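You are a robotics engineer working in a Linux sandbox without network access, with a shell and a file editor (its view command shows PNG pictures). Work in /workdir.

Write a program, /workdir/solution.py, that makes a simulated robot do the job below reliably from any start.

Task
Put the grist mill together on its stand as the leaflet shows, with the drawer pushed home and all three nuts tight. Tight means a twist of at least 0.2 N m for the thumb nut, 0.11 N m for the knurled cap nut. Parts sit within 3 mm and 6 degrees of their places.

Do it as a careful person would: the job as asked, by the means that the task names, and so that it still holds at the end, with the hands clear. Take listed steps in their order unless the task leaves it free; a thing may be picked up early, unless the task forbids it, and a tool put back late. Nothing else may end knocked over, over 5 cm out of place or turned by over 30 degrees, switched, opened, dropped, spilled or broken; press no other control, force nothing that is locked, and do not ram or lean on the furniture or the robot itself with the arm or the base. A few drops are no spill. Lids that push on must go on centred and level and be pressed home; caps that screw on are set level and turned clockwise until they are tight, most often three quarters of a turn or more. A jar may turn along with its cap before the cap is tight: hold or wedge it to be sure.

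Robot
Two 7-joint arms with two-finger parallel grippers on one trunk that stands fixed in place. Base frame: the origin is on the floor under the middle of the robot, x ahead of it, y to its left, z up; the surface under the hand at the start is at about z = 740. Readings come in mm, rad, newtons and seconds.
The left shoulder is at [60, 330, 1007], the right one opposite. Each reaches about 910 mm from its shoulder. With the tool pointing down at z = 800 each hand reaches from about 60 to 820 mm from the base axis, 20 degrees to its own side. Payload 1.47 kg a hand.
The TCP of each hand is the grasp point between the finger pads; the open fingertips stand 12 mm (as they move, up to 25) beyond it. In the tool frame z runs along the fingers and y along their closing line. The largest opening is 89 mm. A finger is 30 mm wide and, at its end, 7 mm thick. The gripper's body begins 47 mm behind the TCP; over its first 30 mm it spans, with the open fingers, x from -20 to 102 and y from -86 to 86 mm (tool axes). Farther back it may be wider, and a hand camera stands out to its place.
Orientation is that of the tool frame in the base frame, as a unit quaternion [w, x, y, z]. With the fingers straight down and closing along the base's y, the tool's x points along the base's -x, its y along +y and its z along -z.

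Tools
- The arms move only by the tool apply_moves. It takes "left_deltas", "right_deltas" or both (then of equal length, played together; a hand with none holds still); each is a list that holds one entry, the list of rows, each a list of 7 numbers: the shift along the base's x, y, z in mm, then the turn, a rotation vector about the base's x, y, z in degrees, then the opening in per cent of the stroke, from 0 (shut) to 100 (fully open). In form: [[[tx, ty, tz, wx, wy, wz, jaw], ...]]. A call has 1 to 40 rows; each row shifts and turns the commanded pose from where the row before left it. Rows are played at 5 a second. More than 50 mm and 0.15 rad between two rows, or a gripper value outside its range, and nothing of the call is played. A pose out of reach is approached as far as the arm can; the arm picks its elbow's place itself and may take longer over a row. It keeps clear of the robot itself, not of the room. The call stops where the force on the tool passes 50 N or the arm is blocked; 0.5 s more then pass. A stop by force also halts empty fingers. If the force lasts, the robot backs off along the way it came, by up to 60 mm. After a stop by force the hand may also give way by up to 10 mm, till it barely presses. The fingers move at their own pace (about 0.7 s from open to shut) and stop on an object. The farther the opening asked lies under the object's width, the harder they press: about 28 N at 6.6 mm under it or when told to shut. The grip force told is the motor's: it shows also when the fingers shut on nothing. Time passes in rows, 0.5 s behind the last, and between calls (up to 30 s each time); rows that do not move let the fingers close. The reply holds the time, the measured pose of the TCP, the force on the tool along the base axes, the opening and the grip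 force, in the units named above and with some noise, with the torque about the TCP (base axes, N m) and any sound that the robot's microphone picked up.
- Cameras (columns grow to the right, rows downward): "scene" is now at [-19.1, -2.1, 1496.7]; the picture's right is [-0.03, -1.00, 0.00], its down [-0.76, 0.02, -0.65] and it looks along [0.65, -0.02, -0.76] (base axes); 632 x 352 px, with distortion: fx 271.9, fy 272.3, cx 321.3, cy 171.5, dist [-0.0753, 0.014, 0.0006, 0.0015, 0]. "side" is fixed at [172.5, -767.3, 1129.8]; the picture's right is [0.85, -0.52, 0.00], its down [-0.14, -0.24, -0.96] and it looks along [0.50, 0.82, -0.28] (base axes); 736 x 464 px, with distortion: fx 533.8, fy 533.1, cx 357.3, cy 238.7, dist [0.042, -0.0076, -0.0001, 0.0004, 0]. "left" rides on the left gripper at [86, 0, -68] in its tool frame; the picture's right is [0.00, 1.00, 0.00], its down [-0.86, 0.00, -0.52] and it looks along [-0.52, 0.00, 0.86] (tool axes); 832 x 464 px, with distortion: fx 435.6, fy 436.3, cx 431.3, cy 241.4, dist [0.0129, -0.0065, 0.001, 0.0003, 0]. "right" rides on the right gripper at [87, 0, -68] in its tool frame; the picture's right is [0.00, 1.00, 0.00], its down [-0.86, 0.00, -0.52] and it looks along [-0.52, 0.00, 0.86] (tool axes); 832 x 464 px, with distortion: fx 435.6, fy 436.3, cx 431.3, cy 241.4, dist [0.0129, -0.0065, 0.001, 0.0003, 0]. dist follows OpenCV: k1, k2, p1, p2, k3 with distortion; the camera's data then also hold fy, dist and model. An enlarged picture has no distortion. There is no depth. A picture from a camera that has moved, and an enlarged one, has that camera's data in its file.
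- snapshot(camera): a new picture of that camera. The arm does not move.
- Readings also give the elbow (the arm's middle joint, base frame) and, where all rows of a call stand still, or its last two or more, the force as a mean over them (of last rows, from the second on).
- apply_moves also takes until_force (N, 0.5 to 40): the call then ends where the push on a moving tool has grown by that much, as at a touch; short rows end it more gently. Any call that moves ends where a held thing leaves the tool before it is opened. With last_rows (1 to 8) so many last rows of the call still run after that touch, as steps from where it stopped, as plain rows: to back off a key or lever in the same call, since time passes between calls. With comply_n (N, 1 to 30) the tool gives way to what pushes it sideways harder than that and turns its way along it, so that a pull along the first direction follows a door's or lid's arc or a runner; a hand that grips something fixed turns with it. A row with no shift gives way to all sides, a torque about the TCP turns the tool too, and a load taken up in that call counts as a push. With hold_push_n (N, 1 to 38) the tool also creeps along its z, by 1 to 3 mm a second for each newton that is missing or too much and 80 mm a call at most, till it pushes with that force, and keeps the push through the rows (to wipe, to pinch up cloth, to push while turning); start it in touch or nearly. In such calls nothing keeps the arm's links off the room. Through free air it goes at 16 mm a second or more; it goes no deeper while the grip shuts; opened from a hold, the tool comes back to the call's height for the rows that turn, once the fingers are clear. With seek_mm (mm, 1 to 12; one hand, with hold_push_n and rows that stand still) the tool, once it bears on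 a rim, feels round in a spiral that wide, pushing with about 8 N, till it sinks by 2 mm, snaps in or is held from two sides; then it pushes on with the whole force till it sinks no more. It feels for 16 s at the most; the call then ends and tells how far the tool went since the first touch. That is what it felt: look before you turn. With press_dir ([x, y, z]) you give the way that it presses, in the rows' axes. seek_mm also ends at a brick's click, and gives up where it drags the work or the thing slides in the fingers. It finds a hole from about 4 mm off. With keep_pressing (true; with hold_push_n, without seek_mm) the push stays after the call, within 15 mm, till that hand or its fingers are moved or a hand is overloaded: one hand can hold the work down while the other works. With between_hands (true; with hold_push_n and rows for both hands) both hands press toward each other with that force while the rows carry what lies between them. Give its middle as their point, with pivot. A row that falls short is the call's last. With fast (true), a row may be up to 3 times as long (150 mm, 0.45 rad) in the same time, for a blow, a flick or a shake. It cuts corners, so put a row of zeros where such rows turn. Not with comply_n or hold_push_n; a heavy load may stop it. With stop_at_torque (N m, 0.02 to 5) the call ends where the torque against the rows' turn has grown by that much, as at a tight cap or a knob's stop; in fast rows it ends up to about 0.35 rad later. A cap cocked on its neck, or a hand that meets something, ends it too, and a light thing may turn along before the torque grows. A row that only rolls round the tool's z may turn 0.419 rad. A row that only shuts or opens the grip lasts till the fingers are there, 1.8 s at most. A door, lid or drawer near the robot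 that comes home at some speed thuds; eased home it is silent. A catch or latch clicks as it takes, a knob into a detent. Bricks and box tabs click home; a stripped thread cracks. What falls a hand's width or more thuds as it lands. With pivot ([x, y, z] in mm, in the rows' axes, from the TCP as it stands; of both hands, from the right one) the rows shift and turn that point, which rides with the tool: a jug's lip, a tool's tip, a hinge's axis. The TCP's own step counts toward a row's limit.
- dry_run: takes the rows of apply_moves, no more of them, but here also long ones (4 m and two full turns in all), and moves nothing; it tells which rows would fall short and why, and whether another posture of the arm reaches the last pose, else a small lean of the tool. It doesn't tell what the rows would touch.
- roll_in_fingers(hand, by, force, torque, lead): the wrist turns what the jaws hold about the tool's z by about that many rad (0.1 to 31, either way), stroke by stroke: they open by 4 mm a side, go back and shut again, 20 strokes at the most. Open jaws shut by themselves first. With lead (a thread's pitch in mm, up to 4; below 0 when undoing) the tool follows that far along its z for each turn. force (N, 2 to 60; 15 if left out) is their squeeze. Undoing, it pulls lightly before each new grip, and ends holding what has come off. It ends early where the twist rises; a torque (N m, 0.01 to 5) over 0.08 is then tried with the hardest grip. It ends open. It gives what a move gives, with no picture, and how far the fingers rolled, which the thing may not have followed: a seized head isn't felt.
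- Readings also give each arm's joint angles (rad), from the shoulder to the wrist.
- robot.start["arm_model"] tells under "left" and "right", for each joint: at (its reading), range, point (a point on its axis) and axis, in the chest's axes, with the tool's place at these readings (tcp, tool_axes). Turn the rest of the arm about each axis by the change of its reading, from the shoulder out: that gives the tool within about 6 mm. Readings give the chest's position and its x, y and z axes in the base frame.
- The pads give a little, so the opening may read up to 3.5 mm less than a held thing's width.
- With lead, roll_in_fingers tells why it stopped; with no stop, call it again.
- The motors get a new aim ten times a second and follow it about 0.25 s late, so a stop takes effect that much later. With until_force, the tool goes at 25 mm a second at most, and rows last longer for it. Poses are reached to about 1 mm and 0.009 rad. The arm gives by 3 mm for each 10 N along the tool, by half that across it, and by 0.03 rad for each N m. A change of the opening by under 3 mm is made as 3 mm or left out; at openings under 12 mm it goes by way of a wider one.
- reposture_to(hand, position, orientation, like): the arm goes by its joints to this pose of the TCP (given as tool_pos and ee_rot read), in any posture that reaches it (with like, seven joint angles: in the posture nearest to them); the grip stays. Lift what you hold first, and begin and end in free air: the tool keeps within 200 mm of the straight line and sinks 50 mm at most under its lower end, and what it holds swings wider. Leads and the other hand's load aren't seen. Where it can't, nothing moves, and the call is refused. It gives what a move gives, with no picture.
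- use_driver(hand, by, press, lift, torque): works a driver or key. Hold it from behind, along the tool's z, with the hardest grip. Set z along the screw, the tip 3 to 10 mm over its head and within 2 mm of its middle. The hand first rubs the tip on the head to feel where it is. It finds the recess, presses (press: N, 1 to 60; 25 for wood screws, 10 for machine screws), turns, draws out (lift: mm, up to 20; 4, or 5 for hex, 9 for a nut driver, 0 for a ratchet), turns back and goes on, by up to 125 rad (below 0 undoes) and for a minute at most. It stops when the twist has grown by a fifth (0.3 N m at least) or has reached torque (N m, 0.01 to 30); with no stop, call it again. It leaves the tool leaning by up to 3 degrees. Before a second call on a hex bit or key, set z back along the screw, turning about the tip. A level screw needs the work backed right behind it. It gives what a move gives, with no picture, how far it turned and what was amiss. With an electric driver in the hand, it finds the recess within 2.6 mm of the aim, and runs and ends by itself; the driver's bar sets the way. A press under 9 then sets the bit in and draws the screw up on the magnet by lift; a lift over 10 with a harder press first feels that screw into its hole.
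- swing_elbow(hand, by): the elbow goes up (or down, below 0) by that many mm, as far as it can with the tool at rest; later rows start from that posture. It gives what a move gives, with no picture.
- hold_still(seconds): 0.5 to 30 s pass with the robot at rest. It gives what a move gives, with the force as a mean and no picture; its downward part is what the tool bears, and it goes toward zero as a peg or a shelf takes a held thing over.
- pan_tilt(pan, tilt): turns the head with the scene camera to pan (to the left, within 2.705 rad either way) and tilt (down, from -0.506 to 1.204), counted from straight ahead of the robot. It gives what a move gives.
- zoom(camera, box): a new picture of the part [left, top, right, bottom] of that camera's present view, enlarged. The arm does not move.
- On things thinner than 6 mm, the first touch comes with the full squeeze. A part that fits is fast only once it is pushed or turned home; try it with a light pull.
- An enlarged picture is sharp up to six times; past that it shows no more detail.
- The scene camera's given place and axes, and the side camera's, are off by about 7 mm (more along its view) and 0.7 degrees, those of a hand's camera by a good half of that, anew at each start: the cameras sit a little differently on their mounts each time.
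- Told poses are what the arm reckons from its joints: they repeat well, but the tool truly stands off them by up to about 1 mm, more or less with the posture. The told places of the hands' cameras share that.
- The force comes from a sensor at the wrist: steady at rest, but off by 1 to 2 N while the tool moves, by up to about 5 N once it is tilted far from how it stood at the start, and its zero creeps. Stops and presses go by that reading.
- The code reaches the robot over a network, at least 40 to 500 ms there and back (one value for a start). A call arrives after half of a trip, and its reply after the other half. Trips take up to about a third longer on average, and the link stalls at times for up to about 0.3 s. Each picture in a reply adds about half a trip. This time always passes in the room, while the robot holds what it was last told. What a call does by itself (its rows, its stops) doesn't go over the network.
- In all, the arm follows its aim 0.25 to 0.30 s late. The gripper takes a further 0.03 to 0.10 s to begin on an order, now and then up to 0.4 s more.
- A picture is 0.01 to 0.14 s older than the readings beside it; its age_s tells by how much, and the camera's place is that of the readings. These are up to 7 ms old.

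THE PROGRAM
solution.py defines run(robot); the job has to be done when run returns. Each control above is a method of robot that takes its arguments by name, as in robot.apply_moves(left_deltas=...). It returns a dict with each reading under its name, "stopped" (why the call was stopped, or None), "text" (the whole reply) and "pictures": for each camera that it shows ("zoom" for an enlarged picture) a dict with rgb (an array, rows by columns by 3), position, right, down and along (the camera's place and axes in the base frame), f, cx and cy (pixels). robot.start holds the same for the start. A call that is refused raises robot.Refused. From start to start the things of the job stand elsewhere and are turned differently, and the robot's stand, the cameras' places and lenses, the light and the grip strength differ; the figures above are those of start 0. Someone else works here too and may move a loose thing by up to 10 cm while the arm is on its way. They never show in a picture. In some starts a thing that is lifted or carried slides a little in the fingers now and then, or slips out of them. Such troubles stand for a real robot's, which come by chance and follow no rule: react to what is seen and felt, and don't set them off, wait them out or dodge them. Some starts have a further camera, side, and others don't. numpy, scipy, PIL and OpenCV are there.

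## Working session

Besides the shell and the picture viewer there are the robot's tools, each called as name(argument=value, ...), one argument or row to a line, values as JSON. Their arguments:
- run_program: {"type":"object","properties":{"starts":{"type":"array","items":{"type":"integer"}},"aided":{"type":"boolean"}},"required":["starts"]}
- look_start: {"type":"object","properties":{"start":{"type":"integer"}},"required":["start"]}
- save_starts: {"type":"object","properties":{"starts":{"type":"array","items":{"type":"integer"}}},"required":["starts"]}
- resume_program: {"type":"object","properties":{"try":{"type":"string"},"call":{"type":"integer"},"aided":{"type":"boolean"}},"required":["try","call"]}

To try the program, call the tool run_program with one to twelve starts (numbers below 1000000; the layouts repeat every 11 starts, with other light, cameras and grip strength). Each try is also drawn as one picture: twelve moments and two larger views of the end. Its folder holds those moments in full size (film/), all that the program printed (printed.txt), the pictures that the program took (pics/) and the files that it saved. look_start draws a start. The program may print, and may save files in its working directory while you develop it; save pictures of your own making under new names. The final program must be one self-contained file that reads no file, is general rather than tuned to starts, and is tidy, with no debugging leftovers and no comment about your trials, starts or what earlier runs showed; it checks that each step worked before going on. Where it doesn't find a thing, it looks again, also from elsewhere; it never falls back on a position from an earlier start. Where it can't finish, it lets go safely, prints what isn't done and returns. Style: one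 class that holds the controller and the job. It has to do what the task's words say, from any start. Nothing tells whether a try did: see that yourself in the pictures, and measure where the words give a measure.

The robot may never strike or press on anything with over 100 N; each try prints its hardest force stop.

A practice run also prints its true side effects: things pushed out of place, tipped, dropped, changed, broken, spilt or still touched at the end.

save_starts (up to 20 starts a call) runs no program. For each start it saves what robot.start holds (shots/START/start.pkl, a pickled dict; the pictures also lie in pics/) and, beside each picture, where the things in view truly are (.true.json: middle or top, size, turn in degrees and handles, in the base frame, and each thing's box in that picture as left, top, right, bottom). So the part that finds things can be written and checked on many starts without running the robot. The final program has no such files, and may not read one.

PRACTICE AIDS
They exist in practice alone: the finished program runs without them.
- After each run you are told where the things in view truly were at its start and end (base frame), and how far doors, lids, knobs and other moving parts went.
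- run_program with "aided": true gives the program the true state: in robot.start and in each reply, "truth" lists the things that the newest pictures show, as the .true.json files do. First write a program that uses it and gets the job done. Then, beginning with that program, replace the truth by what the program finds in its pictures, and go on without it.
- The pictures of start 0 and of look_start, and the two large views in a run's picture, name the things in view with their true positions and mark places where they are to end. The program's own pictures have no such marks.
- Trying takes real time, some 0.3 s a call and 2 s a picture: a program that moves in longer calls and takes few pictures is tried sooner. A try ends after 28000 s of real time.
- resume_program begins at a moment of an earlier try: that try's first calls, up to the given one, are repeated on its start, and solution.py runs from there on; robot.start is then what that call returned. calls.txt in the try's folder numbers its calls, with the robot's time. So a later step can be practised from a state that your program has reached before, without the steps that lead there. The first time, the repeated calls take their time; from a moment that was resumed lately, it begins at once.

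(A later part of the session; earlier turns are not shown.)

```bash
cd /workdir; cat src/g_mill.py
```

```text
# ---------------------------------------------------------------- the robot and the job

LEANS = (0, -10, 10, -20, 20, -30, 30, -37, -42, 35, -48, 39, -55, 43, -60, -64)
ATTEMPTS = 6
EASY = 12
STAND_VIEWS = ((90, -31, 330), (135, 0, 155), (180, -31, 260), (225, 0, 155), (270, -15, 300), (315, 0, 155), (20, 10, 170))
SURVEY = ((400, 100), (400, 300), (570, 200), (750, 300), (750, 100))
# The offsets (x, y, turn) at which a part is tried that sticks on a hexagon.
PROBES = {kind: [(0, 0, angle) for angle in (0, 0, 5, -5, 10, -10, 15, -15)] for kind in (CONE, WORM)}
PROBES[CRANK] = [(x, y, angle) for x, y in ((0, 0), (0.7, 0), (-0.7, 0), (0, 0.7), (0, -0.7))
                 for angle in (0, 7, -7, 15, -15, 23, -23, 30)]
TALLEST = 150
SURROUNDINGS = [block(*sides, -STAND_HEIGHT, TALLEST - STAND_HEIGHT) for s in BOTH
                for sides in ((s * 130, s * 500, -700, 700), (-500, 500, s * 135, s * 700))]


class Mill:
    def __init__(self, robot):
        self.robot = robot
        self.readings = robot.start
        self.arms = {hand: arm_from(robot.start["arm_model"][hand], robot.start) for hand in SIDES}
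        self.rest_at({hand: self.joints(hand) for hand in SIDES})
        self.lenses = {hand: Record(size=np.array(picture["rgb"].shape[1::-1]), f=picture["f"],
                                    centre=np.array([picture["cx"], picture["cy"]]))
                       for hand, picture in robot.start["pictures"].items() if hand in SIDES}
        self.mounts = {hand: np.eye(4) for hand in SIDES}
        self.offsets = {hand: np.zeros(3) for hand in SIDES}
        self.aims = {hand: self.tool(hand) for hand in SIDES}
        self.havens = dict(self.aims)
        self.jaws = {hand: FULL_OPENING for hand in SIDES}
        self.held = {hand: None for hand in SIDES}
        # Till the stand shows where the side wall is, the wall is taken to be right beside the left elbow.
        self.stand = upright(650, robot.start["left_elbow"][1] + 135 - WALL, TABLE + STAND_HEIGHT)
        self.fixtures = [layer(TALLEST)]
        self.rack = None
        self.loose = []
        self.fitted = {}
        self.ready = {}

    # ------------------------------------------------------------ readings and motion

    def call(self, control, **arguments):
        reply = getattr(self.robot, control)(**arguments)
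        if "left_tool_pos" in reply:
            self.readings = reply
        return reply

    def tool(self, hand):
        w, x, y, z = self.readings[hand + "_ee_rot"]
        pose = shift(*(self.readings[hand + "_tool_pos"] + self.offsets[hand]))
        pose[:3, :3] = Rotation.from_quat([x, y, z, w]).as_matrix()
        return pose

    def joints(self, hand):
        return np.array(self.readings[hand + "_joint angles"], float)

    def opening(self, hand):
        return self.readings[hand + "_gripper_width"]

    def force(self, hand):
        return np.array(self.readings[hand + "_ft_force"], float)

    def play(self, hand, rows, **options):
        """Play rows of shifts and turns with the jaws as last set; returns why the call stopped, if it did."""
        jaw = 100 * self.jaws[hand] / FULL_OPENING
        rows = [[*map(float, row), jaw] for row in rows]
        return self.call("apply_moves", **{hand + "_deltas": [rows]}, **options)["stopped"]

    def move(self, hand, target, stride=20.0, **options):
        """Go straight to a pose; returns why the hand stopped short of it, if it did."""
        start = self.aims[hand]
        way = np.r_[target[:3, 3] - start[:3, 3], rotation_between(start, target)]
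        count = min(40, math.ceil(max(np.linalg.norm(way[:3]) / stride, np.linalg.norm(way[3:]) / 7, 1)))
        stopped = self.play(hand, [way / count] * count, **options)
        tool = self.tool(hand)
        if not stopped:
            self.aims[hand] = target
        elif "on the row's line" in stopped and np.linalg.norm(way[:3]) > 1:
            part = way * ((tool[:3, 3] - start[:3, 3]) @ way[:3]) / (way[:3] @ way[:3])
            self.aims[hand] = shift(*(start[:3, 3] + part[:3])) @ spin(part[3:]) @ shift(*-start[:3, 3]) @ start
        else:
            self.aims[hand] = tool
        self.feel_load(hand, stopped)
        return stopped

    def feel_load(self, hand, stopped):
        """Make sure that what the hand should hold is still between its fingers."""
        if self.held[hand] and stopped and "leave" in stopped:
            self.call("hold_still", seconds=1.0)
        if self.held[hand] and self.opening(hand) < 1.5:
            self.held[hand] = None
            raise Trouble("the part slipped out of the fingers")

    def rise(self, hand, height, **options):
        return self.move(hand, shift(z=height) @ self.aims[hand], **options)

    def set_jaws(self, hand, width):
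        self.jaws[hand] = float(np.clip(width, 0, FULL_OPENING))
        self.play(hand, [np.zeros(6)])

    def parts(self, without=None):
        return [part for part in self.loose + list(self.fitted.values()) if part is not without]

    def solids(self, parts):
        return moved(self.stand, STAND.solids + FURNITURE) + self.fixtures + solids_of(parts)

    def room(self, parts, more=()):
        return terrain(self.solids(parts) + list(more), self.stand[1, 3] + WALL)

    def route(self, hand, goal):
        """Postures by way of which the arm gets to the goal with the most room for the least travel."""
        arm, start, load = self.arms[hand], self.joints(hand), self.held[hand]
        room = self.room(self.parts(), [layer(30)])
        points = hand_points(*[min(FULL_OPENING, round(self.opening(hand)))] * 2)
        if load:
            points = np.vstack([points, np.insert(skin(moved(load.in_hand, load.kind.solids), 8), 3, 1, 1)])

        def cost(a, b, leaving=False):
            ends = forward(arm, [a, b])[0]
            length = np.linalg.norm(ends[0, :3, 3] - ends[1, :3, 3]) + 90 * np.abs(a - b).max()
            path = np.linspace(a, b, int(length / 18) + 3)[1:None if b is not goal else -1]
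            gaps = np.minimum(hand_clearance(room, forward(arm, path)[0], points), arm_clearance(room, arm, path))
            if leaving:
                gaps[np.logical_and.accumulate(gaps < 2)] = 2
            return 100 + length + np.interp(gaps, (-1, *MARGINS), (1e5, 1e4, 900, 400, 150, 50, 10, 0)).sum()

        def lifted(joints):
            tool = forward(arm, joints)[0][0]
            inward = (arm.points[0] - tool[:3, 3]) * [1, 1, 0]
            poses = np.array([shift(*(share * inward)) @ shift(z=up) @ tool for share, up in (
                (0, 50), (0, 120), (0, 200), (0.15, 40), (0.15, 150), (0.3, 240))])
            found, reached = solve(arm, poses, [joints] * len(poses))
            return list(found[reached & (np.abs(found[:, 6]) < 3)])

        direct = cost(start, goal)
        if direct < 1000:
            return [goal]
        firsts = [(0, [])] + [(cost(start, via, True), [via]) for via in lifted(start)]
        lasts = [(0, [])] + [(cost(via, goal), [via]) for via in lifted(goal)]
        total, vias = min(((a + b + cost((first or [start])[0], (last or [goal])[0]), first + last)
                           for a, first in firsts for b, last in lasts), key=lambda way: way[0])
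        for offset in np.random.default_rng(0).normal(0, 0.3, (150, 7)) if total > 5e3 else ():
            way = [start, *vias, goal]
            legs = [cost(a, b, a is start) for a, b in zip(way, way[1:])]
            worst = int(np.argmax(legs))
            via = np.clip((way[worst] + way[worst + 1]) / 2 + offset, *arm.limits.T)
            gain = legs[worst] - cost(way[worst], via, worst == 0) - cost(via, way[worst + 1])
            if gain > legs[worst] / 2:
                vias, total = vias[:worst] + [via] + vias[worst:], sum(legs) - gain
            if total < 5e3:
                break
        if total > 3e4:
            raise Trouble("there is no clear way for the arm")
        return vias + [goal]

    def reposture(self, hand, joints, splits=2):
        tool = forward(self.arms[hand], joints)[0][0]
        x, y, z, w = Rotation.from_matrix(tool[:3, :3]).as_quat().tolist()
        try:
            stopped = self.call("reposture_to", hand=hand, position=(tool[:3, 3] - self.offsets[hand]).tolist(),
                                orientation=[w, x, y, z], like=joints.tolist())["stopped"]
        except self.robot.Refused as refusal:
            if not splits:
                raise Trouble(f"the arm can't go there ({refusal})") from refusal
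            self.reposture(hand, (self.joints(hand) + joints) / 2, splits - 1)
            return self.reposture(hand, joints, splits - 1)
        self.aims[hand] = self.tool(hand) if stopped else tool
        self.havens[hand] = shift(z=20 * bool(stopped)) @ self.aims[hand]
        self.feel_load(hand, stopped)
        if stopped:
            raise Trouble(stopped)

    def travel(self, hand, goal):
        arm = self.arms[hand]
        try:
            for joints in self.route(hand, goal):
                self.reposture(hand, joints)
        except Trouble as trouble:
            if isinstance(trouble.__cause__, self.robot.Refused):
                arm.keep_out += moved(shift(*forward(arm, goal)[1][0, 5]), [block(-1, 1, -1, 1, -1, 1)])
            raise

    def rest_at(self, rests):
        """Set the postures in which the arms wait; each arm keeps clear of the other's, and of the trunk."""
        self.rests = rests
        for hand, other in OTHER.items():
            self.arms[hand].keep_out = TRUNK + arm_solids(self.arms[other], rests[other])

    def park(self, hand):
        if np.abs(self.joints(hand) - self.rests[hand]).max() > 0.3:
            self.travel(hand, self.rests[hand])

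    def take_turn(self, hand):
        """Send the other arm out of the way."""
        self.park(OTHER[hand])

    # ------------------------------------------------------------ planning

    def best_stance(self, hands, room, tools, points, lift, extra=0):
        """Of some hands and tool poses, those with the most room and the easiest reach from that far above."""
        best = Record(cost=np.inf)
        for hand in hands:
            costs, joints = stances(room, self.arms[hand], tools, points, lift)
            index = (costs + extra).argmin()
            if costs[index] < best.cost:
                best = Record(cost=costs[index], hand=hand, index=index, tool=tools[index], joints=joints[index])
        return best

    def plan(self, room, part, offered, goals_for, lift):
        """The best hand and grip to carry a part to one of the goals that a hold allows, which it enters from that far above."""
        kind, turns, best = part.kind, symmetries(part.kind), Record(cost=np.inf, part=part)
        hover, entry = lift_for(room, part), 0 if standing(part.pose) else 20
        for lean, width in itertools.product(LEANS, dict.fromkeys(grip.width for grip in offered)):
            base = abs(lean) / 12 + (lean > 0)
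            holds = [(grip, grip_pose(grip, lean)) for grip in offered if grip.width == width and base < best.cost]
            holds = [(grip, hold) for grip, hold in holds if can_pinch(kind, grip, hold, entry)]
            points = hand_points(opening_for(width), width)
            swept = np.vstack([points, points - [0, 0, entry, 0]]) if entry else points
            for hand in SIDES if holds else ():
                pick_costs, picks = stances(room, self.arms[hand], np.array([part.pose @ turns @ hold for _, hold in holds]), swept, hover)
                costs = base + pick_costs.min(1) + [2 * (not grip.fits) for grip, _ in holds]
                ways = [(costs[k] + extra, k, goal) for k in np.flatnonzero(costs < best.cost)
                        for extra, goal in goals_for(holds[k][1], points) if costs[k] + extra < best.cost]
                if not ways:
                    continue
                put_costs, puts = stances(room, self.arms[hand], np.array([goal @ holds[k][1] for _, k, goal in ways]), points, lift)
                totals = put_costs + [way[0] for way in ways]
                if totals.min() < best.cost:
                    _, k, goal = ways[totals.argmin()]
                    (grip, hold), pick = holds[k], pick_costs[k].argmin()
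                    best = Record(cost=totals.min(), hand=hand, part=part, grip=grip, hold=hold, lean=lean, hover=hover, entry=entry,
                                  joints=picks[k, pick], turn=turns[pick], put=puts[totals.argmin()], goal=goal)
        return best

    # ------------------------------------------------------------ looking

    def look(self, hand, point=None, radius=None):
        """A picture from a hand's camera, enlarged round a point if one is given."""
        self.call("hold_still", seconds=0.5)
        if point is None:
            picture = self.call("snapshot", camera=hand)["pictures"][hand]
        else:
            lens = self.lenses[hand]
            *across, depth = carry(inverse(self.tool(hand) @ CAMERA_IN_TOOL @ self.mounts[hand]), point)
            half = lens.size * np.clip(lens.f * radius / depth / lens.size[1], 1 / 12, 0.498)
            middle = np.clip(lens.centre + lens.f * np.array(across) / depth, half, lens.size - half)
            box = np.r_[middle - half, middle + half].astype(int).tolist()
            picture = self.call("zoom", camera=hand, box=box)["pictures"]["zoom"]
        view, gap = view_of(picture), self.opening(hand)
        view.tool = view.camera @ inverse(CAMERA_IN_TOOL)
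        view.tool[:3, 3] = self.tool(hand)[:3, 3]
        view.camera = view.tool @ CAMERA_IN_TOOL @ self.mounts[hand]
        view.screens = moved(view.tool, [block(-16, 16, s * (gap / 2 - 0.5), s * (gap / 2 + 14), -50,
                                               fingertip(gap) + 1) for s in BOTH])
        return view

    def face(self, hands, tools):
        """Bring a camera to the easiest of some viewpoints; returns its hand, or None if none gets there."""
        points = hand_points(*[min(FULL_OPENING, round(max(map(self.opening, hands))))] * 2)
        stance = self.best_stance(hands, self.room(self.parts()), np.array(tools), points, 0)
        if np.isfinite(stance.cost):
            self.take_turn(stance.hand)
            self.travel(stance.hand, stance.joints)
            return stance.hand

    def look_down(self, hand, x, y):
        """A picture from high over a place on the table, or None if the arm can't get there."""
        if self.face([hand], [viewpoint([x, y, TABLE], 180, -31, reach) for reach in (430, 390)]):
            return self.look(hand)

    def look_round(self, point, radius):
        """Enlarged pictures of a place from high above it on three sides."""
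        near = "left" if point[1] > self.stand[1, 3] else "right"
        views = []
        for slants in ([(0, -25), (0, -40)], *[[(s * 22, -back) for back in (-10, 5, 20, 32)] for s in BOTH]):
            tools = [shift(*point) @ spin([*slant, 0]) @ viewpoint(np.zeros(3), 180, -31, reach)
                     for slant in slants for reach in (360, 420)]
            hand = self.face([near], tools) or self.face([OTHER[near]], tools)
            if hand:
                views.append(self.look(hand, point, radius))
        return views

    def find_stand(self):
        for hand, x, y in (("right", 630, -130), ("right", 560, -220), ("right", 720, -180), ("left", 630, 130), ("left", 700, 60)):
            views = [view for view in [self.look_down(hand, x, y)] if view]
            poses = sightings(ground_plan(views), STAND, shift(z=STAND_HEIGHT), range(-30, 31, 3), 3) if views else []
            for found in (confirm(views, STAND, pose) for pose in poses):
                if found.score > 0.42:
                    self.stand = found.pose
                    self.fixtures = moved(self.stand, SURROUNDINGS)
                    self.rest_at({hand: postures(self.arms[hand], shift(300, side * 360, 1100) @ hand_down(180, -20))[0][0]
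                                  for hand, side in SIDES.items()})
                    return
        raise Trouble("the stand isn't found")

    def calibrate(self):
        """Find how each camera sits on its hand, and where the stand is, from views of the stand from all sides."""
        sights = []
        for index, hand in enumerate(SIDES):
            self.set_jaws(hand, 0)
            for yaw, lean, reach in STAND_VIEWS:
                middle = carry(self.stand, [0, 0, 20])
                if self.face([hand], [viewpoint(middle, SIDES[hand] * (yaw + more), lean, reach) for more in (0, 20, -20, 40, -40)]):
                    view = self.look(hand, middle, 125)
                    start = search([view], STAND, [self.stand], 14)[0]
                    found = refine([view], STAND, start, [5, 5, 8, 1, 1, 2], reaches=(5, 3, 2, 1.2, 0.7, 0.5))
                    if found.score > 0.45:
                        sights.append((index, found.matches[0]))
        if min(sum(index == sight[0] for sight in sights) for index in (0, 1)) < 3:
            raise Trouble("the stand isn't seen well enough")

        def stand(values):
            return self.stand @ upright(values[0], values[1], 0, values[2])

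        def residuals(values):
            hands = values[3:].reshape(2, 9)
            return np.concatenate([misfit(match, stand(values), shift(*hands[k, 6:]) @ match.view.camera @ nudge(hands[k, :6]))
                                   for k, match in sights])

        values, weights = np.zeros(21), np.concatenate([match.weights for _, match in sights]) / 10
        for scale in (10, 1.5, 0.5):
            values = least_squares(residuals, values, weights, scale, [20, 20, 5] + 2 * [4, 4, 8, 0.5, 0.5, 0.5, 1, 1, 1.5])
        self.stand = stand(values)
        for hand, found in zip(SIDES, values[3:].reshape(2, 9)):
            self.mounts[hand], self.offsets[hand] = nudge(found[:6]), found[6:]
            self.aims[hand] = shift(*found[6:]) @ self.aims[hand]
```

```bash
cd /workdir; sed -n 1,280p src/h_job.py
```

```text
    def pending(self):
        return [step for step in LEAFLET if step.name not in self.fitted]

    def missing(self):
        """The kinds of the parts that aren't fitted and whose places aren't known."""
        kinds = [step.kind for step in self.pending()]
        for part in self.loose:
            kinds.remove(part.kind)
        return kinds

    def plausible(self, fit):
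        """Whether a fit is well borne out, and lies in the next seat or else clear of all other things."""
        points = carry(fit.pose, fit.kind.hull)
        return fit.score > 0.55 and (self.in_seat(self.pending()[0], fit) or points[:, 2].min() > TABLE - 3
                                     and distance(self.solids(self.parts()), points).min() > -4.5)

    def examine(self, point):
        """Look closely for the missing parts near a point on which they might lie."""
        radius = max(extent(kind, np.eye(4))[1] for kind in self.missing())
        views = self.look_round(point + [0, 0, 15], 1.3 * radius + 30)
        for view in views:
            view.screens += self.solids(self.parts())
        while views and self.missing():
            fits = [fit for kind in dict.fromkeys(self.missing()) for fit in pin_down(views, kind, point) if self.plausible(fit)]
            if not fits:
                return
            found = max(fits, key=lambda fit: fit.evidence)
            self.loose.append(Record(kind=found.kind, pose=found.pose))
            for view in views:
                view.screens += solids_of([found])

    def hunt(self, views):
        """Examine what the views show besides the known things, and the next seat, till no part is missing."""
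        radius, count = min(extent(kind, np.eye(4))[1] for kind in self.missing()), 4 + len(self.missing())
        for view in views:
            view.screens += solids_of(self.parts()) + moved(self.stand, STAND_POSTS + [tube(0, 2, 26)]) + moved(self.rack.pose, RACK_POSTS)
        places = [leftovers(views, self.stand, (-50, 50, -78, 78), radius, 2),
                  leftovers(views, self.rack.pose @ shift(z=8), (-86, 86, -24, 78), radius, 2)]
        for view in views:
            view.screens += self.solids([])
        places.append(leftovers(views, shift(z=-STAND_HEIGHT) @ self.stand, (-405, 395, -600, WALL - 10), radius, count))
        places = [place for _, place in sorted(itertools.chain(*places), key=lambda pair: -pair[0])]
        for point in places[:1] + [(self.stand @ self.pending()[0].seat)[:3, 3]] + places[1:]:
            if self.missing():
                self.examine(point)

    def survey(self, offset=0):
        """Look over the whole table, and find the parts that are still to be fitted."""
        views = []
        for hand, side in SIDES.items():
            self.set_jaws(hand, FULL_OPENING)
            views += [self.look_down(hand, x + offset, self.stand[1, 3] + side * y) for x, y in SURVEY]
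        views = [view for view in views if view]
        for view in views:
            view.screens += moved(self.stand, FURNITURE)
        masked = [Record(**{**vars(view), "screens": view.screens + moved(self.stand, STAND.solids) + solids_of(self.fitted.values())})
                  for view in views]
        if self.rack:
            self.loose = [part for part in self.loose if still_there(masked, part)]
        else:
            self.rack = find_rack(masked)
            self.fixtures = solids_of([self.rack])
            self.loose = find_parts(masked, self.rack, self.missing())
        self.ready = {}
        if self.missing():
            self.hunt(views)

    def inspect(self, hand, part, reach=7):
        """Fit a part that should lie at about its pose, in an enlarged picture."""
        middle, radius = extent(part.kind, part.pose)
        view, period = self.look(hand, middle, radius + reach + 3), part.kind.period if standing(part.pose) else 360
        view.screens += self.solids(self.parts(part))
        return locate(view, part, reach, (0, -4, 4) if period == 360 else wrap(np.arange(0, period, 6), period) if period else (0,))

    def check_load(self, hand, view):
        """Find how the held part sits in the fingers now."""
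        load = self.held[hand]
        pose, frame = view.tool @ load.in_hand, view.tool.copy()
        frame[:3, 3] = (pose @ load.grip.frame)[:3, 3]
        still = refine([view], load.kind, pose, [0.15, 0.3, 0.15, 0.3, 0.3, 0.5], frame)
        slid = refine([view], load.kind, pose, [3, 0.3, 3, 0.3, 5, 0.5], frame, (4, 2.5, 1.5, 1, 0.6, 0.4))
        found = slid if slid.score > still.score + 0.1 else still
        if found.score < 0.55:
            starts = [shift(z=-down) @ frame @ spin([0, angle, 0]) @ inverse(frame) @ pose
                      for down in range(0, 46, 3) for angle in range(-30, 31, 6)]
            found = max([found] + [refine([view], load.kind, start, [3, 0.3, 3, 0.3, 5, 0.5], frame, (2.5, 1.5, 1, 0.6, 0.4))
                                   for start in search([view], load.kind, starts, 3)[:4]], key=lambda fit: fit.score)
        if found.score < 0.42:
            raise Trouble("the part has shifted in the fingers")
        load.in_hand = clamped(inverse(view.tool) @ found.pose, load.grip)

    def take_aim(self, hand, goal):
        """The goal on the stand as it lies in the same picture as the held part."""
        view, load = self.look(hand), self.held[hand]
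        view.screens += solids_of(self.fitted.values())
        self.check_load(hand, view)
        if tilt_of(view.tool @ load.in_hand) > 10:
            raise Trouble("the part has tipped in the fingers")
        view.screens += moved(view.tool @ load.in_hand, load.kind.solids)
        stand = refine([view], STAND, self.stand, [1, 1, 0, 0, 0, 0.1])
        return stand.pose @ inverse(self.stand) @ goal if stand.score > 0.4 else goal

    # ------------------------------------------------------------ handling

    def take_stance(self, stance, width, alone=True):
        """Bring a stance's hand to its posture with the jaws so wide, and return the hand."""
        if np.isinf(stance.cost):
            raise Trouble("no hand gets there")
        if alone:
            self.take_turn(stance.hand)
        self.set_jaws(stance.hand, width)
        self.travel(stance.hand, stance.joints)
        return stance.hand

    def reach_in(self, hand, pose):
        if self.move(hand, pose, until_force=6):
            raise Trouble("something is in the way of the fingers")

    def approach(self, planner):
        """Hover over a part and look at it closely, planning anew until it lies as the plan takes it to."""
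        for _ in range(4):
            plan = planner()
            if np.isinf(plan.cost):
                raise Trouble("there is no way to carry the part")
            hand, part = self.take_stance(plan, opening_for(plan.grip.width)), plan.part
            part.pose = part.pose @ plan.turn
            seen = self.inspect(hand, part)
            if seen.score < 0.45:
                self.loose.remove(part)
                raise Trouble("the part isn't where it was")
            change, part.pose = inverse(part.pose) @ seen.pose, seen.pose
            if np.linalg.norm(change[:3, 3]) < 3 and np.linalg.norm(rotation_between(np.eye(4), change)) < 4:
                return plan
        raise Trouble("the part doesn't stay in its place")

    def fetch(self, planner):
        """Pick up a part by the planner's plan, and return that plan."""
        plan = self.approach(planner)
        hand, part, grip = plan.hand, plan.part, plan.grip
        entry = part.pose @ plan.hold @ shift(z=-plan.entry)
        self.move(hand, shift(z=plan.hover - 10) @ entry)
        self.reach_in(hand, entry)
        if plan.entry:
            self.reach_in(hand, part.pose @ plan.hold)
        self.set_jaws(hand, 0)
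        self.loose.remove(part)
        if not max(1.5, grip.width - 4 if standing(part.pose) else 0) < self.opening(hand) < grip.width + 2.5:
            raise Trouble("the fingers have missed the part")
        view = self.look(hand)
        gripped = locate(view, part, 3, (0,)) if standing(part.pose) else locate(view, part, 6, range(-48, 49, 6))
        in_hand = inverse(view.tool) @ gripped.pose if gripped.score > SEEN else inverse(plan.hold)
        self.held[hand] = Record(kind=part.kind, in_hand=clamped(in_hand, grip), grip=grip)
        if self.rise(hand, plan.hover, until_force=12):
            self.held[hand] = None
            raise Trouble("the part is caught")
        return plan

    def bring(self, hand, pose, **options):
        """Move the held part straight to a pose."""
        return self.move(hand, pose @ inverse(self.held[hand].in_hand), **options)

    def load_pose(self, hand):
        return self.tool(hand) @ self.held[hand].in_hand

    def let_go(self, hand, height):
        width, self.held[hand] = self.held[hand].grip.width, None
        self.set_jaws(hand, width + 6)
        self.rise(hand, 12, until_force=8)
        self.set_jaws(hand, width + 14)
        self.rise(hand, height - 12, until_force=8)

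    def back_off(self, hand):
        """Go straight back to where the hand last stood in free air."""
        if not self.held[hand]:
            self.set_jaws(hand, max(self.jaws[hand], self.opening(hand) + 8))
        if np.linalg.norm((self.havens[hand] - self.tool(hand))[:3, 3]) > 5:
            self.move(hand, self.havens[hand], until_force=15)

    def free_spots(self, part):
        """Places near a part where it can stand with room round it, each with a cost."""
        room = self.room(self.parts(part), moved(self.stand, [DRAWER_LANE]))
        gaps = cv2.distanceTransform((room.maps[0] == 0).astype(np.uint8), cv2.DIST_L2, 3).ravel()
        middle, radius = extent(part.kind, np.eye(4))
        spots = np.array([(x, y) for x in range(360, 601, 20) for y in range(-440, int(room.wall) - 180, 20)])
        costs = np.hypot(*(spots - part.pose[:2, 3]).T) + 12 * np.maximum(radius + 55 - gaps[map_cells(spots)], 0)
        for _ in range(8):
            spot, cost = spots[costs.argmin()], costs.min() / 100
            for yaw in range(0, part.kind.period if part.kind.period > 60 else 1, 90):
                yield Record(kind=part.kind, pose=upright(*spot, TABLE, yaw_of(part.pose) + yaw) @ shift(*-middle[:2]), cost=cost)
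            costs[np.hypot(*(spots - spot).T) < 90] = np.inf

    def put_down(self, hand, spots=()):
        """Set the held part down at one of some spots, or else at any free one, as nearly upright as the hand can."""
        load, room = self.held[hand], self.room(self.parts())
        points = hand_points(opening_for(load.grip.width), load.grip.width)
        with contextlib.suppress(Trouble):
            self.check_load(hand, self.look(hand))
        hold, anywhere = inverse(load.in_hand), list(self.free_spots(Record(kind=load.kind, pose=self.load_pose(hand))))
        spots = [*spots, *(Record(pose=spot.pose, cost=spot.cost + 15 * bool(spots)) for spot in anywhere)]
        costs, goals = map(np.array, zip(*placings(load.kind, hold, points, spots) or [(np.inf, np.eye(4))]))
        stance = self.best_stance([hand], room, goals @ hold, points, HOVER, costs)
        if np.isinf(stance.cost):
            raise Trouble("there is no place to put the part down")
        goal = goals[stance.index]
        self.travel(hand, stance.joints)
        self.bring(hand, shift(z=-3) @ goal, until_force=5)
        self.let_go(hand, HOVER)
        if standing(goal):
            self.loose.append(Record(kind=load.kind, pose=lying(load.kind, goal, TABLE)))
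        else:
            self.examine(np.r_[extent(load.kind, goal)[0][:2], TABLE])

    def plan_step(self, step, candidates, around):
        """The best plan to bring one of some candidates to a step's seat, with other parts around."""
        if step.kind is DRAWER:
            goal, lift = self.stand @ step.seat @ shift(-48), HOVER
        else:
            goal, lift = shift(z=step.stop) @ self.seat_for(step), step.free + 15 - step.stop
        goals = [(0, goal @ one) for one in symmetries(step.kind) if one[2, 2] > 0]
        plans = [self.plan(self.room([other for other in around if other is not part]), part,
                           [grip for grip in grips_offered(part) if grip.fits and (standing(part.pose) or part.kind in LANKY)],
                           lambda *_: goals, lift) for part in candidates if part.kind is step.kind]
        return min(plans, key=lambda plan: plan.cost, default=Record(cost=np.inf, part=None))

    def plan_move(self, part, spots):
        """The best plan to set a part down at one of some spots; askew grips serve where a lying part offers no square one."""
        for skews in [(0,)] + [(-66, -44, -22, 22, 44, 66, 90)] * (not standing(part.pose)):
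            plan = self.plan(self.room(self.parts(part)), part, grips_offered(part, skews),
                             lambda hold, points: placings(part.kind, hold, points, spots), HOVER)
            if np.isfinite(plan.cost):
                break
        return plan

    def move_aside(self, part, spots):
        """Carry a part to the best of some spots; returns whether there was a way to."""
        spots, planner = list(spots), functools.lru_cache(maxsize=1)(lambda _: self.plan_move(part, spots))
        if not spots or np.isinf(planner(part.pose.tobytes()).cost):
            return False
        self.put_down(self.fetch(lambda: planner(part.pose.tobytes())).hand, spots)
        return True

    def in_lane(self, part):
        """Whether a part lies where the drawer has yet to pass."""
        return ("drawer" not in self.fitted and part.kind is not DRAWER
                and distance(moved(self.stand, [DRAWER_LANE]), carry(part.pose, part.kind.hull)).min() < 0)

    def make_way(self):
        """Move a part that lies badly, blocks the drawer, or will be hard to reach once the mill has grown; returns whether it did."""
        built, waiting = list(self.fitted.values()), list(self.loose)
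        for step in self.pending():
            part = self.ready.get(step)
            if part not in waiting:
                around = built + [part for part in waiting if not self.in_lane(part)]
                plan = self.plan_step(step, waiting, around)
                part, around = plan.part, [other for other in around if other is not plan.part]
                cost = np.inf if part and self.in_lane(part) else plan.cost
                if cost < EASY:
                    self.ready[step] = part
                elif part and self.move_aside(part, itertools.islice(
                        (spot for spot in self.free_spots(part) if self.plan_step(step, [spot], around).cost < cost - 4), 6)):
                    return True
                elif part and np.isinf(cost) and step is self.pending()[0]:
                    neighbours = [other for other in self.loose if other is not part and depth_into(other, part) > -50]
                    if any(self.move_aside(other, self.free_spots(other)) for other in neighbours):
                        return True
            waiting = [other for other in waiting if other is not part]
            built.append(Record(kind=step.kind, pose=self.stand @ step.seat))
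        return False

    def fetch_for(self, step):
        for _ in range(10):
            if not self.make_way():
                break
        if not any(part.kind is step.kind for part in self.loose):
            raise Trouble("the part isn't found")
        return self.fetch(lambda: self.plan_step(step, self.loose, self.parts()))

    # ------------------------------------------------------------ the drawer
```

```bash
cd /workdir; sed -n 281,540p src/h_job.py; cat src/z_run.py
```

```text
    def slide_in(self, step):
        plan = self.fetch_for(step)
        hand, seat = plan.hand, self.stand @ step.seat
        above = seat @ shift(-104, 0, step.free) @ inverse(self.held[hand].in_hand)
        self.travel(hand, solve(self.arms[hand], above[None], [plan.put])[0][0])
        aim = self.take_aim(hand, seat)
        self.bring(hand, aim @ shift(-104, 0, step.free - 5))
        if self.bring(hand, aim @ shift(-104, 0, 2), until_force=6):
            raise Trouble("something lies before the drawer's slot")
        for aside in (0, 1.3, -1.3, 2.6, -2.6):
            self.bring(hand, aim @ shift(-102, aside, 2), until_force=8)
            self.bring(hand, aim @ shift(-48, aside, 2), until_force=8)
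            depth = (inverse(aim) @ self.load_pose(hand))[0, 3]
            if depth > -65:
                self.fitted[step.name] = Record(kind=DRAWER, pose=seat @ shift(depth))
                return self.let_go(hand, 50)
        self.bring(hand, aim @ shift(-104, 0, 2), until_force=8)
        raise Trouble("the drawer doesn't enter its slot")

    def push_home(self, step):
        """Push the drawer in by its knob with shut fingers."""
        seat, drawer = self.stand @ step.seat, self.fitted[step.name]
        touch, out = seat @ shift(-82, 0, 14 + fingertip(0)), (inverse(seat) @ drawer.pose)[0, 3]
        tools = np.array([touch @ hand_down(yaw) for yaw in (0, 180)])
        stance = self.best_stance(SIDES, self.room(self.parts()), shift(min(out - 10, -58)) @ tools, hand_points(0, 0), HOVER)
        hand = self.take_stance(stance, 0)
        self.reach_in(hand, stance.tool)
        for force, stride in ((15, 5), (35, 3)):
            self.move(hand, shift(30) @ tools[stance.index], stride=stride, until_force=force)
            beyond = carry(inverse(touch), self.tool(hand)[:3, 3])[0]
            if beyond > -1:
                break
        self.move(hand, shift(min(beyond, 0) - 15) @ tools[stance.index])
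        self.rise(hand, HOVER + 10)
        drawer.pose = seat @ shift(min(beyond, 0))
        if not -1 < beyond < 5:
            raise Trouble("the drawer doesn't go home")

    # ------------------------------------------------------------ parts that go on from above

    def seat_for(self, step):
        """A part's seat; the rotor's parts take the turn that its hexagons have, with the crank toward the free hand."""
        seat, rotor = self.stand @ step.seat, [part for part in self.fitted.values() if part.kind in ROTOR]
        if step.kind is CRANK:
            seat = seat @ turn(self.parking_yaw() - yaw_of(step.seat))
        if rotor and step.kind in ROTOR:
            seat = seat @ turn(wrap(yaw_of(rotor[-1].pose) - yaw_of(self.stand), 60))
        return seat

    def lower(self, hand, step, seat):
        """Lower the held part to its seat, feeling for the hole and for the hexagon where it sticks."""
        def height():
            return self.load_pose(hand)[2, 3] - seat[2, 3] - step.stop

        self.bring(hand, shift(z=step.free + 8) @ seat)
        for x, y, twist in np.diff(PROBES.get(step.kind, np.zeros((3, 3))), axis=0, prepend=0):
            if x or y or twist:
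                self.rise(hand, 2.5)
                self.bring(hand, self.aims[hand] @ self.held[hand].in_hand @ upright(x, y, 0, twist))
            self.rise(hand, -height() - step.press, stride=5, until_force=4 if step.kind is CRANK else 7)
            if height() > 1.5 and step.kind is not CRANK:
                self.play(hand, [np.zeros(6)] * 3, hold_push_n=8, seek_mm=3, press_dir=[0, 0, -1])
                self.aims[hand] = self.tool(hand)
                self.feel_load(hand, None)
            if height() < 1.5:
                return
        raise Trouble("the part doesn't go down to its seat")

    def drop_in(self, step):
        plan = self.fetch_for(step)
        hand, seat = plan.hand, shift(z=-step.stop) @ plan.goal
        self.travel(hand, plan.put)
        self.lower(hand, step, self.take_aim(hand, seat))
        seat = rolled_as(seat, self.load_pose(hand)) if step.kind in ROTOR else plan.goal if step.pitch else seat
        part = self.fitted[step.name] = Record(kind=step.kind, pose=seat)
        self.let_go(hand, max(30, step.free + 5 - step.stop))
        seen = self.inspect(hand, part, 3)
        if seen.score < SEEN or np.linalg.norm((seen.pose - part.pose)[:3, 3]) > 4.5:
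            del self.fitted[step.name]
            raise Trouble("the part isn't seen in its seat")
        if step.kind in ROTOR:
            part.pose = part.pose @ turn(yaw_of(inverse(part.pose) @ seen.pose))

    # ------------------------------------------------------------ the nuts

    def over_nut(self, step, hand):
        """A stance over a nut. Its tool pose has the fingertips on the knurled rim, as upright as the arm's reach allows."""
        grip, room = step.kind.grips[0], self.room(self.parts(self.fitted[step.name]))
        seats = self.stand @ step.seat @ symmetries(step.kind) @ shift(z=3.5)
        stance = self.best_stance([hand], room, seats @ grip_pose(grip, -8), hand_points(opening_for(grip.width), grip.width), 40)
        if np.isfinite(stance.cost):
            leans = np.arange(0, 3, 0.4)
            tools = np.array([seats[stance.index] @ grip_pose(grip, -lean) for lean in leans])
            joints, reached = solve(self.arms[hand], tools, [stance.joints] * len(tools))
            costs = np.where(reached, 1.5 * leans + 20 * np.maximum(0.7 - joints[:, 3], 0) - joints[:, 3], np.inf)
            stance.hover, stance.tool = shift(z=40) @ stance.tool, tools[costs.argmin()]
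            stance.cost += costs.min()
        return stance

    def screw_down(self, step, hands, alone=True):
        nut = self.fitted[step.name]
        stance = min((self.over_nut(step, hand) for hand in hands), key=lambda stance: stance.cost)
        hand = self.take_stance(stance, opening_for(step.kind.grips[0].width), alone)
        for _ in range(7):
            self.reach_in(hand, rolled_as(stance.tool, self.aims[hand]))
            stopped = self.call("roll_in_fingers", hand=hand, by=14, force=15, torque=step.torque, lead=step.pitch)["stopped"]
            self.aims[hand], self.jaws[hand] = self.tool(hand), self.opening(hand)
            self.havens[hand] = rolled_as(stance.hover, self.aims[hand])
            if stopped and "rose to the torque" in stopped:
                break
        else:
            raise Trouble("the nut doesn't get tight")
        self.back_off(hand)
        nut.pose = self.stand @ step.seat
        seen = self.inspect(hand, nut, 6)
        if seen.score < SEEN or np.linalg.norm((seen.pose - nut.pose)[:3, 3]) > 3.5:
            raise Trouble("the nut isn't down on its seat")

    def free_hand(self):
        """The hand that is farther from the stand, and holds the crank while the other turns the cap."""
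        return "right" if self.stand[1, 3] > 0 else "left"

    def parking_yaw(self):
        return 150 * SIDES[self.free_hand()]

    def find_crank(self, hand):
        """The crank's turn on the stand, from a picture from above."""
        crank = self.fitted["crank"]
        for yaw in (180, 90, 270):
            if self.face([hand], [viewpoint(crank.pose[:3, 3], yaw + more, -31, 230) for more in (0, 30, -30)]):
                view = self.look(hand, crank.pose[:3, 3], 100)
                view.screens += self.solids(self.parts(crank))
                start = search([view], CRANK, [crank.pose @ turn(angle) for angle in range(0, 360, 3)], 2)[0]
                seen = refine([view], CRANK, start, [1, 1, 0, 0, 4, 3])
                if seen.score > 0.4:
                    crank.pose = crank.pose @ turn(yaw_of(inverse(crank.pose) @ seen.pose))
                    return yaw_of(inverse(self.stand) @ crank.pose)
        raise Trouble("the crank isn't seen")

    def turn_crank(self, yaw, tolerance):
        """Turn the rotor by the cap nut, clockwise but for small corrections, till the crank points along yaw."""
        hand = OTHER[self.free_hand()]
        for _ in range(6):
            angle = wrap(yaw - self.find_crank(hand))
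            if abs(angle) < tolerance:
                return
            angle, stance, arm = max(wrap(angle + 160) - 160, -200), self.over_nut(LEAFLET[-1], hand), self.arms[hand]
            if np.isfinite(stance.cost):
                stance.joints[6] = math.radians(angle / 2) * (arm.axes[6] @ arm.tool[:3, 2])
            self.take_stance(stance, opening_for(CAP.grips[0].width))
            self.reach_in(hand, rolled_as(stance.tool, self.aims[hand]))
            self.set_jaws(hand, 0)
            for _ in range(2):
                self.move(hand, self.aims[hand] @ turn(-angle / 2), stop_at_torque=0.15)
            self.havens[hand] = rolled_as(stance.hover, self.aims[hand])
            self.back_off(hand)
        raise Trouble("the crank doesn't come to its place")

    def cage_knob(self, hand):
        """Put level fingers loosely round the crank's knob, so that the rotor can't turn."""
        crank = self.fitted["crank"]
        tools = np.array([crank.pose @ shift(70, 0, 27) @ hand_down(yaw, lean) @ shift(z=-86)
                          for lean in (-85, -80) for yaw in (0, 15, -15, 30, -30)])
        stance = self.best_stance([hand], self.room(self.parts(crank)), tools, hand_points(60, 26), 0)
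        self.take_stance(stance, 60)
        self.reach_in(hand, stance.tool @ shift(z=70))
        self.set_jaws(hand, 26)

    def tighten_cap(self, step):
        holder = self.free_hand()
        self.turn_crank(self.parking_yaw(), 35)
        self.cage_knob(holder)
        self.screw_down(step, [OTHER[holder]], alone=False)
        self.set_jaws(holder, 60)
        self.back_off(holder)

    # ------------------------------------------------------------ the job

    def in_seat(self, step, part):
        """Whether a part lies in a step's seat, or so near that the step's last push or turns bring it there."""
        way = block(-85 * (step.kind is DRAWER), 0, 0, 0, 0, step.stop if step.pitch else 0)
        return part.kind is step.kind and any(
            distance([way], pose[:3, 3]) < 2.5 and tilt_of(pose) < 8 and (step.kind in ROTOR or abs(yaw_of(pose)) < 8)
            for pose in inverse(self.stand @ step.seat) @ part.pose @ symmetries(part.kind))

    def fit(self, step):
        """Put a step's part in, unless it is there already, and push or screw it home."""
        for part in [part for part in self.loose if self.in_seat(step, part)][:1]:
            self.loose.remove(part)
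            self.fitted[step.name] = part
        try:
            if step.name not in self.fitted:
                (self.slide_in if step.kind is DRAWER else self.drop_in)(step)
            if step.kind is DRAWER:
                self.push_home(step)
            elif step.kind is CAP:
                self.tighten_cap(step)
            elif step.kind is NUT:
                self.screw_down(step, SIDES)
        except Trouble:
            if step.name in self.fitted:
                self.loose.append(self.fitted.pop(step.name))
            raise

    def take_stock(self):
        """Survey the table, from other places too while a part is missing."""
        for offset in (0, 30, -30):
            self.survey(offset)
            if not self.missing():
                return

    def empty_hands(self):
        for hand in SIDES:
            self.back_off(hand)
        for hand in SIDES:
            if self.held[hand]:
                self.put_down(hand)

    def persist(self, name, action):
        """Carry out an action; after trouble get the hands clear, see afresh where everything is, and try again."""
        for attempt in range(ATTEMPTS):
            try:
                if attempt:
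                    self.empty_hands()
                if attempt and self.rack:
                    self.take_stock()
                self.rest_at(self.rests)
                return action()
            except Trouble as trouble:
                print(f"{name}: {trouble}")
        raise Trouble(f"{name}: giving up")

    def actions(self):
        """The job's actions in their order, each with its name."""
        return [("find the stand", self.find_stand), ("gauge the cameras", self.calibrate), ("find the parts", self.take_stock),
                *((f"fit the {step.name}", functools.partial(self.fit, step)) for step in LEAFLET),
                ("turn the crank to its place", lambda: self.turn_crank(CRANK_YAW, 2))]

    def withdraw(self):
        """Leave both hands empty and out of the way."""
        for action in (self.empty_hands, *(functools.partial(self.park, hand) for hand in SIDES)):
            with contextlib.suppress(Trouble, self.robot.Refused):
                action()

    def assemble(self):
        pending = self.actions()
        try:
            while pending:
                self.persist(*pending[0])
                pending.pop(0)
        except (Trouble, self.robot.Refused) as trouble:
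            print(trouble)
        self.withdraw()
        print("Not done: " + ", ".join(name for name, _ in pending) + "." if pending else "The mill is put together.")


def run(robot):
    Mill(robot).assemble()
```

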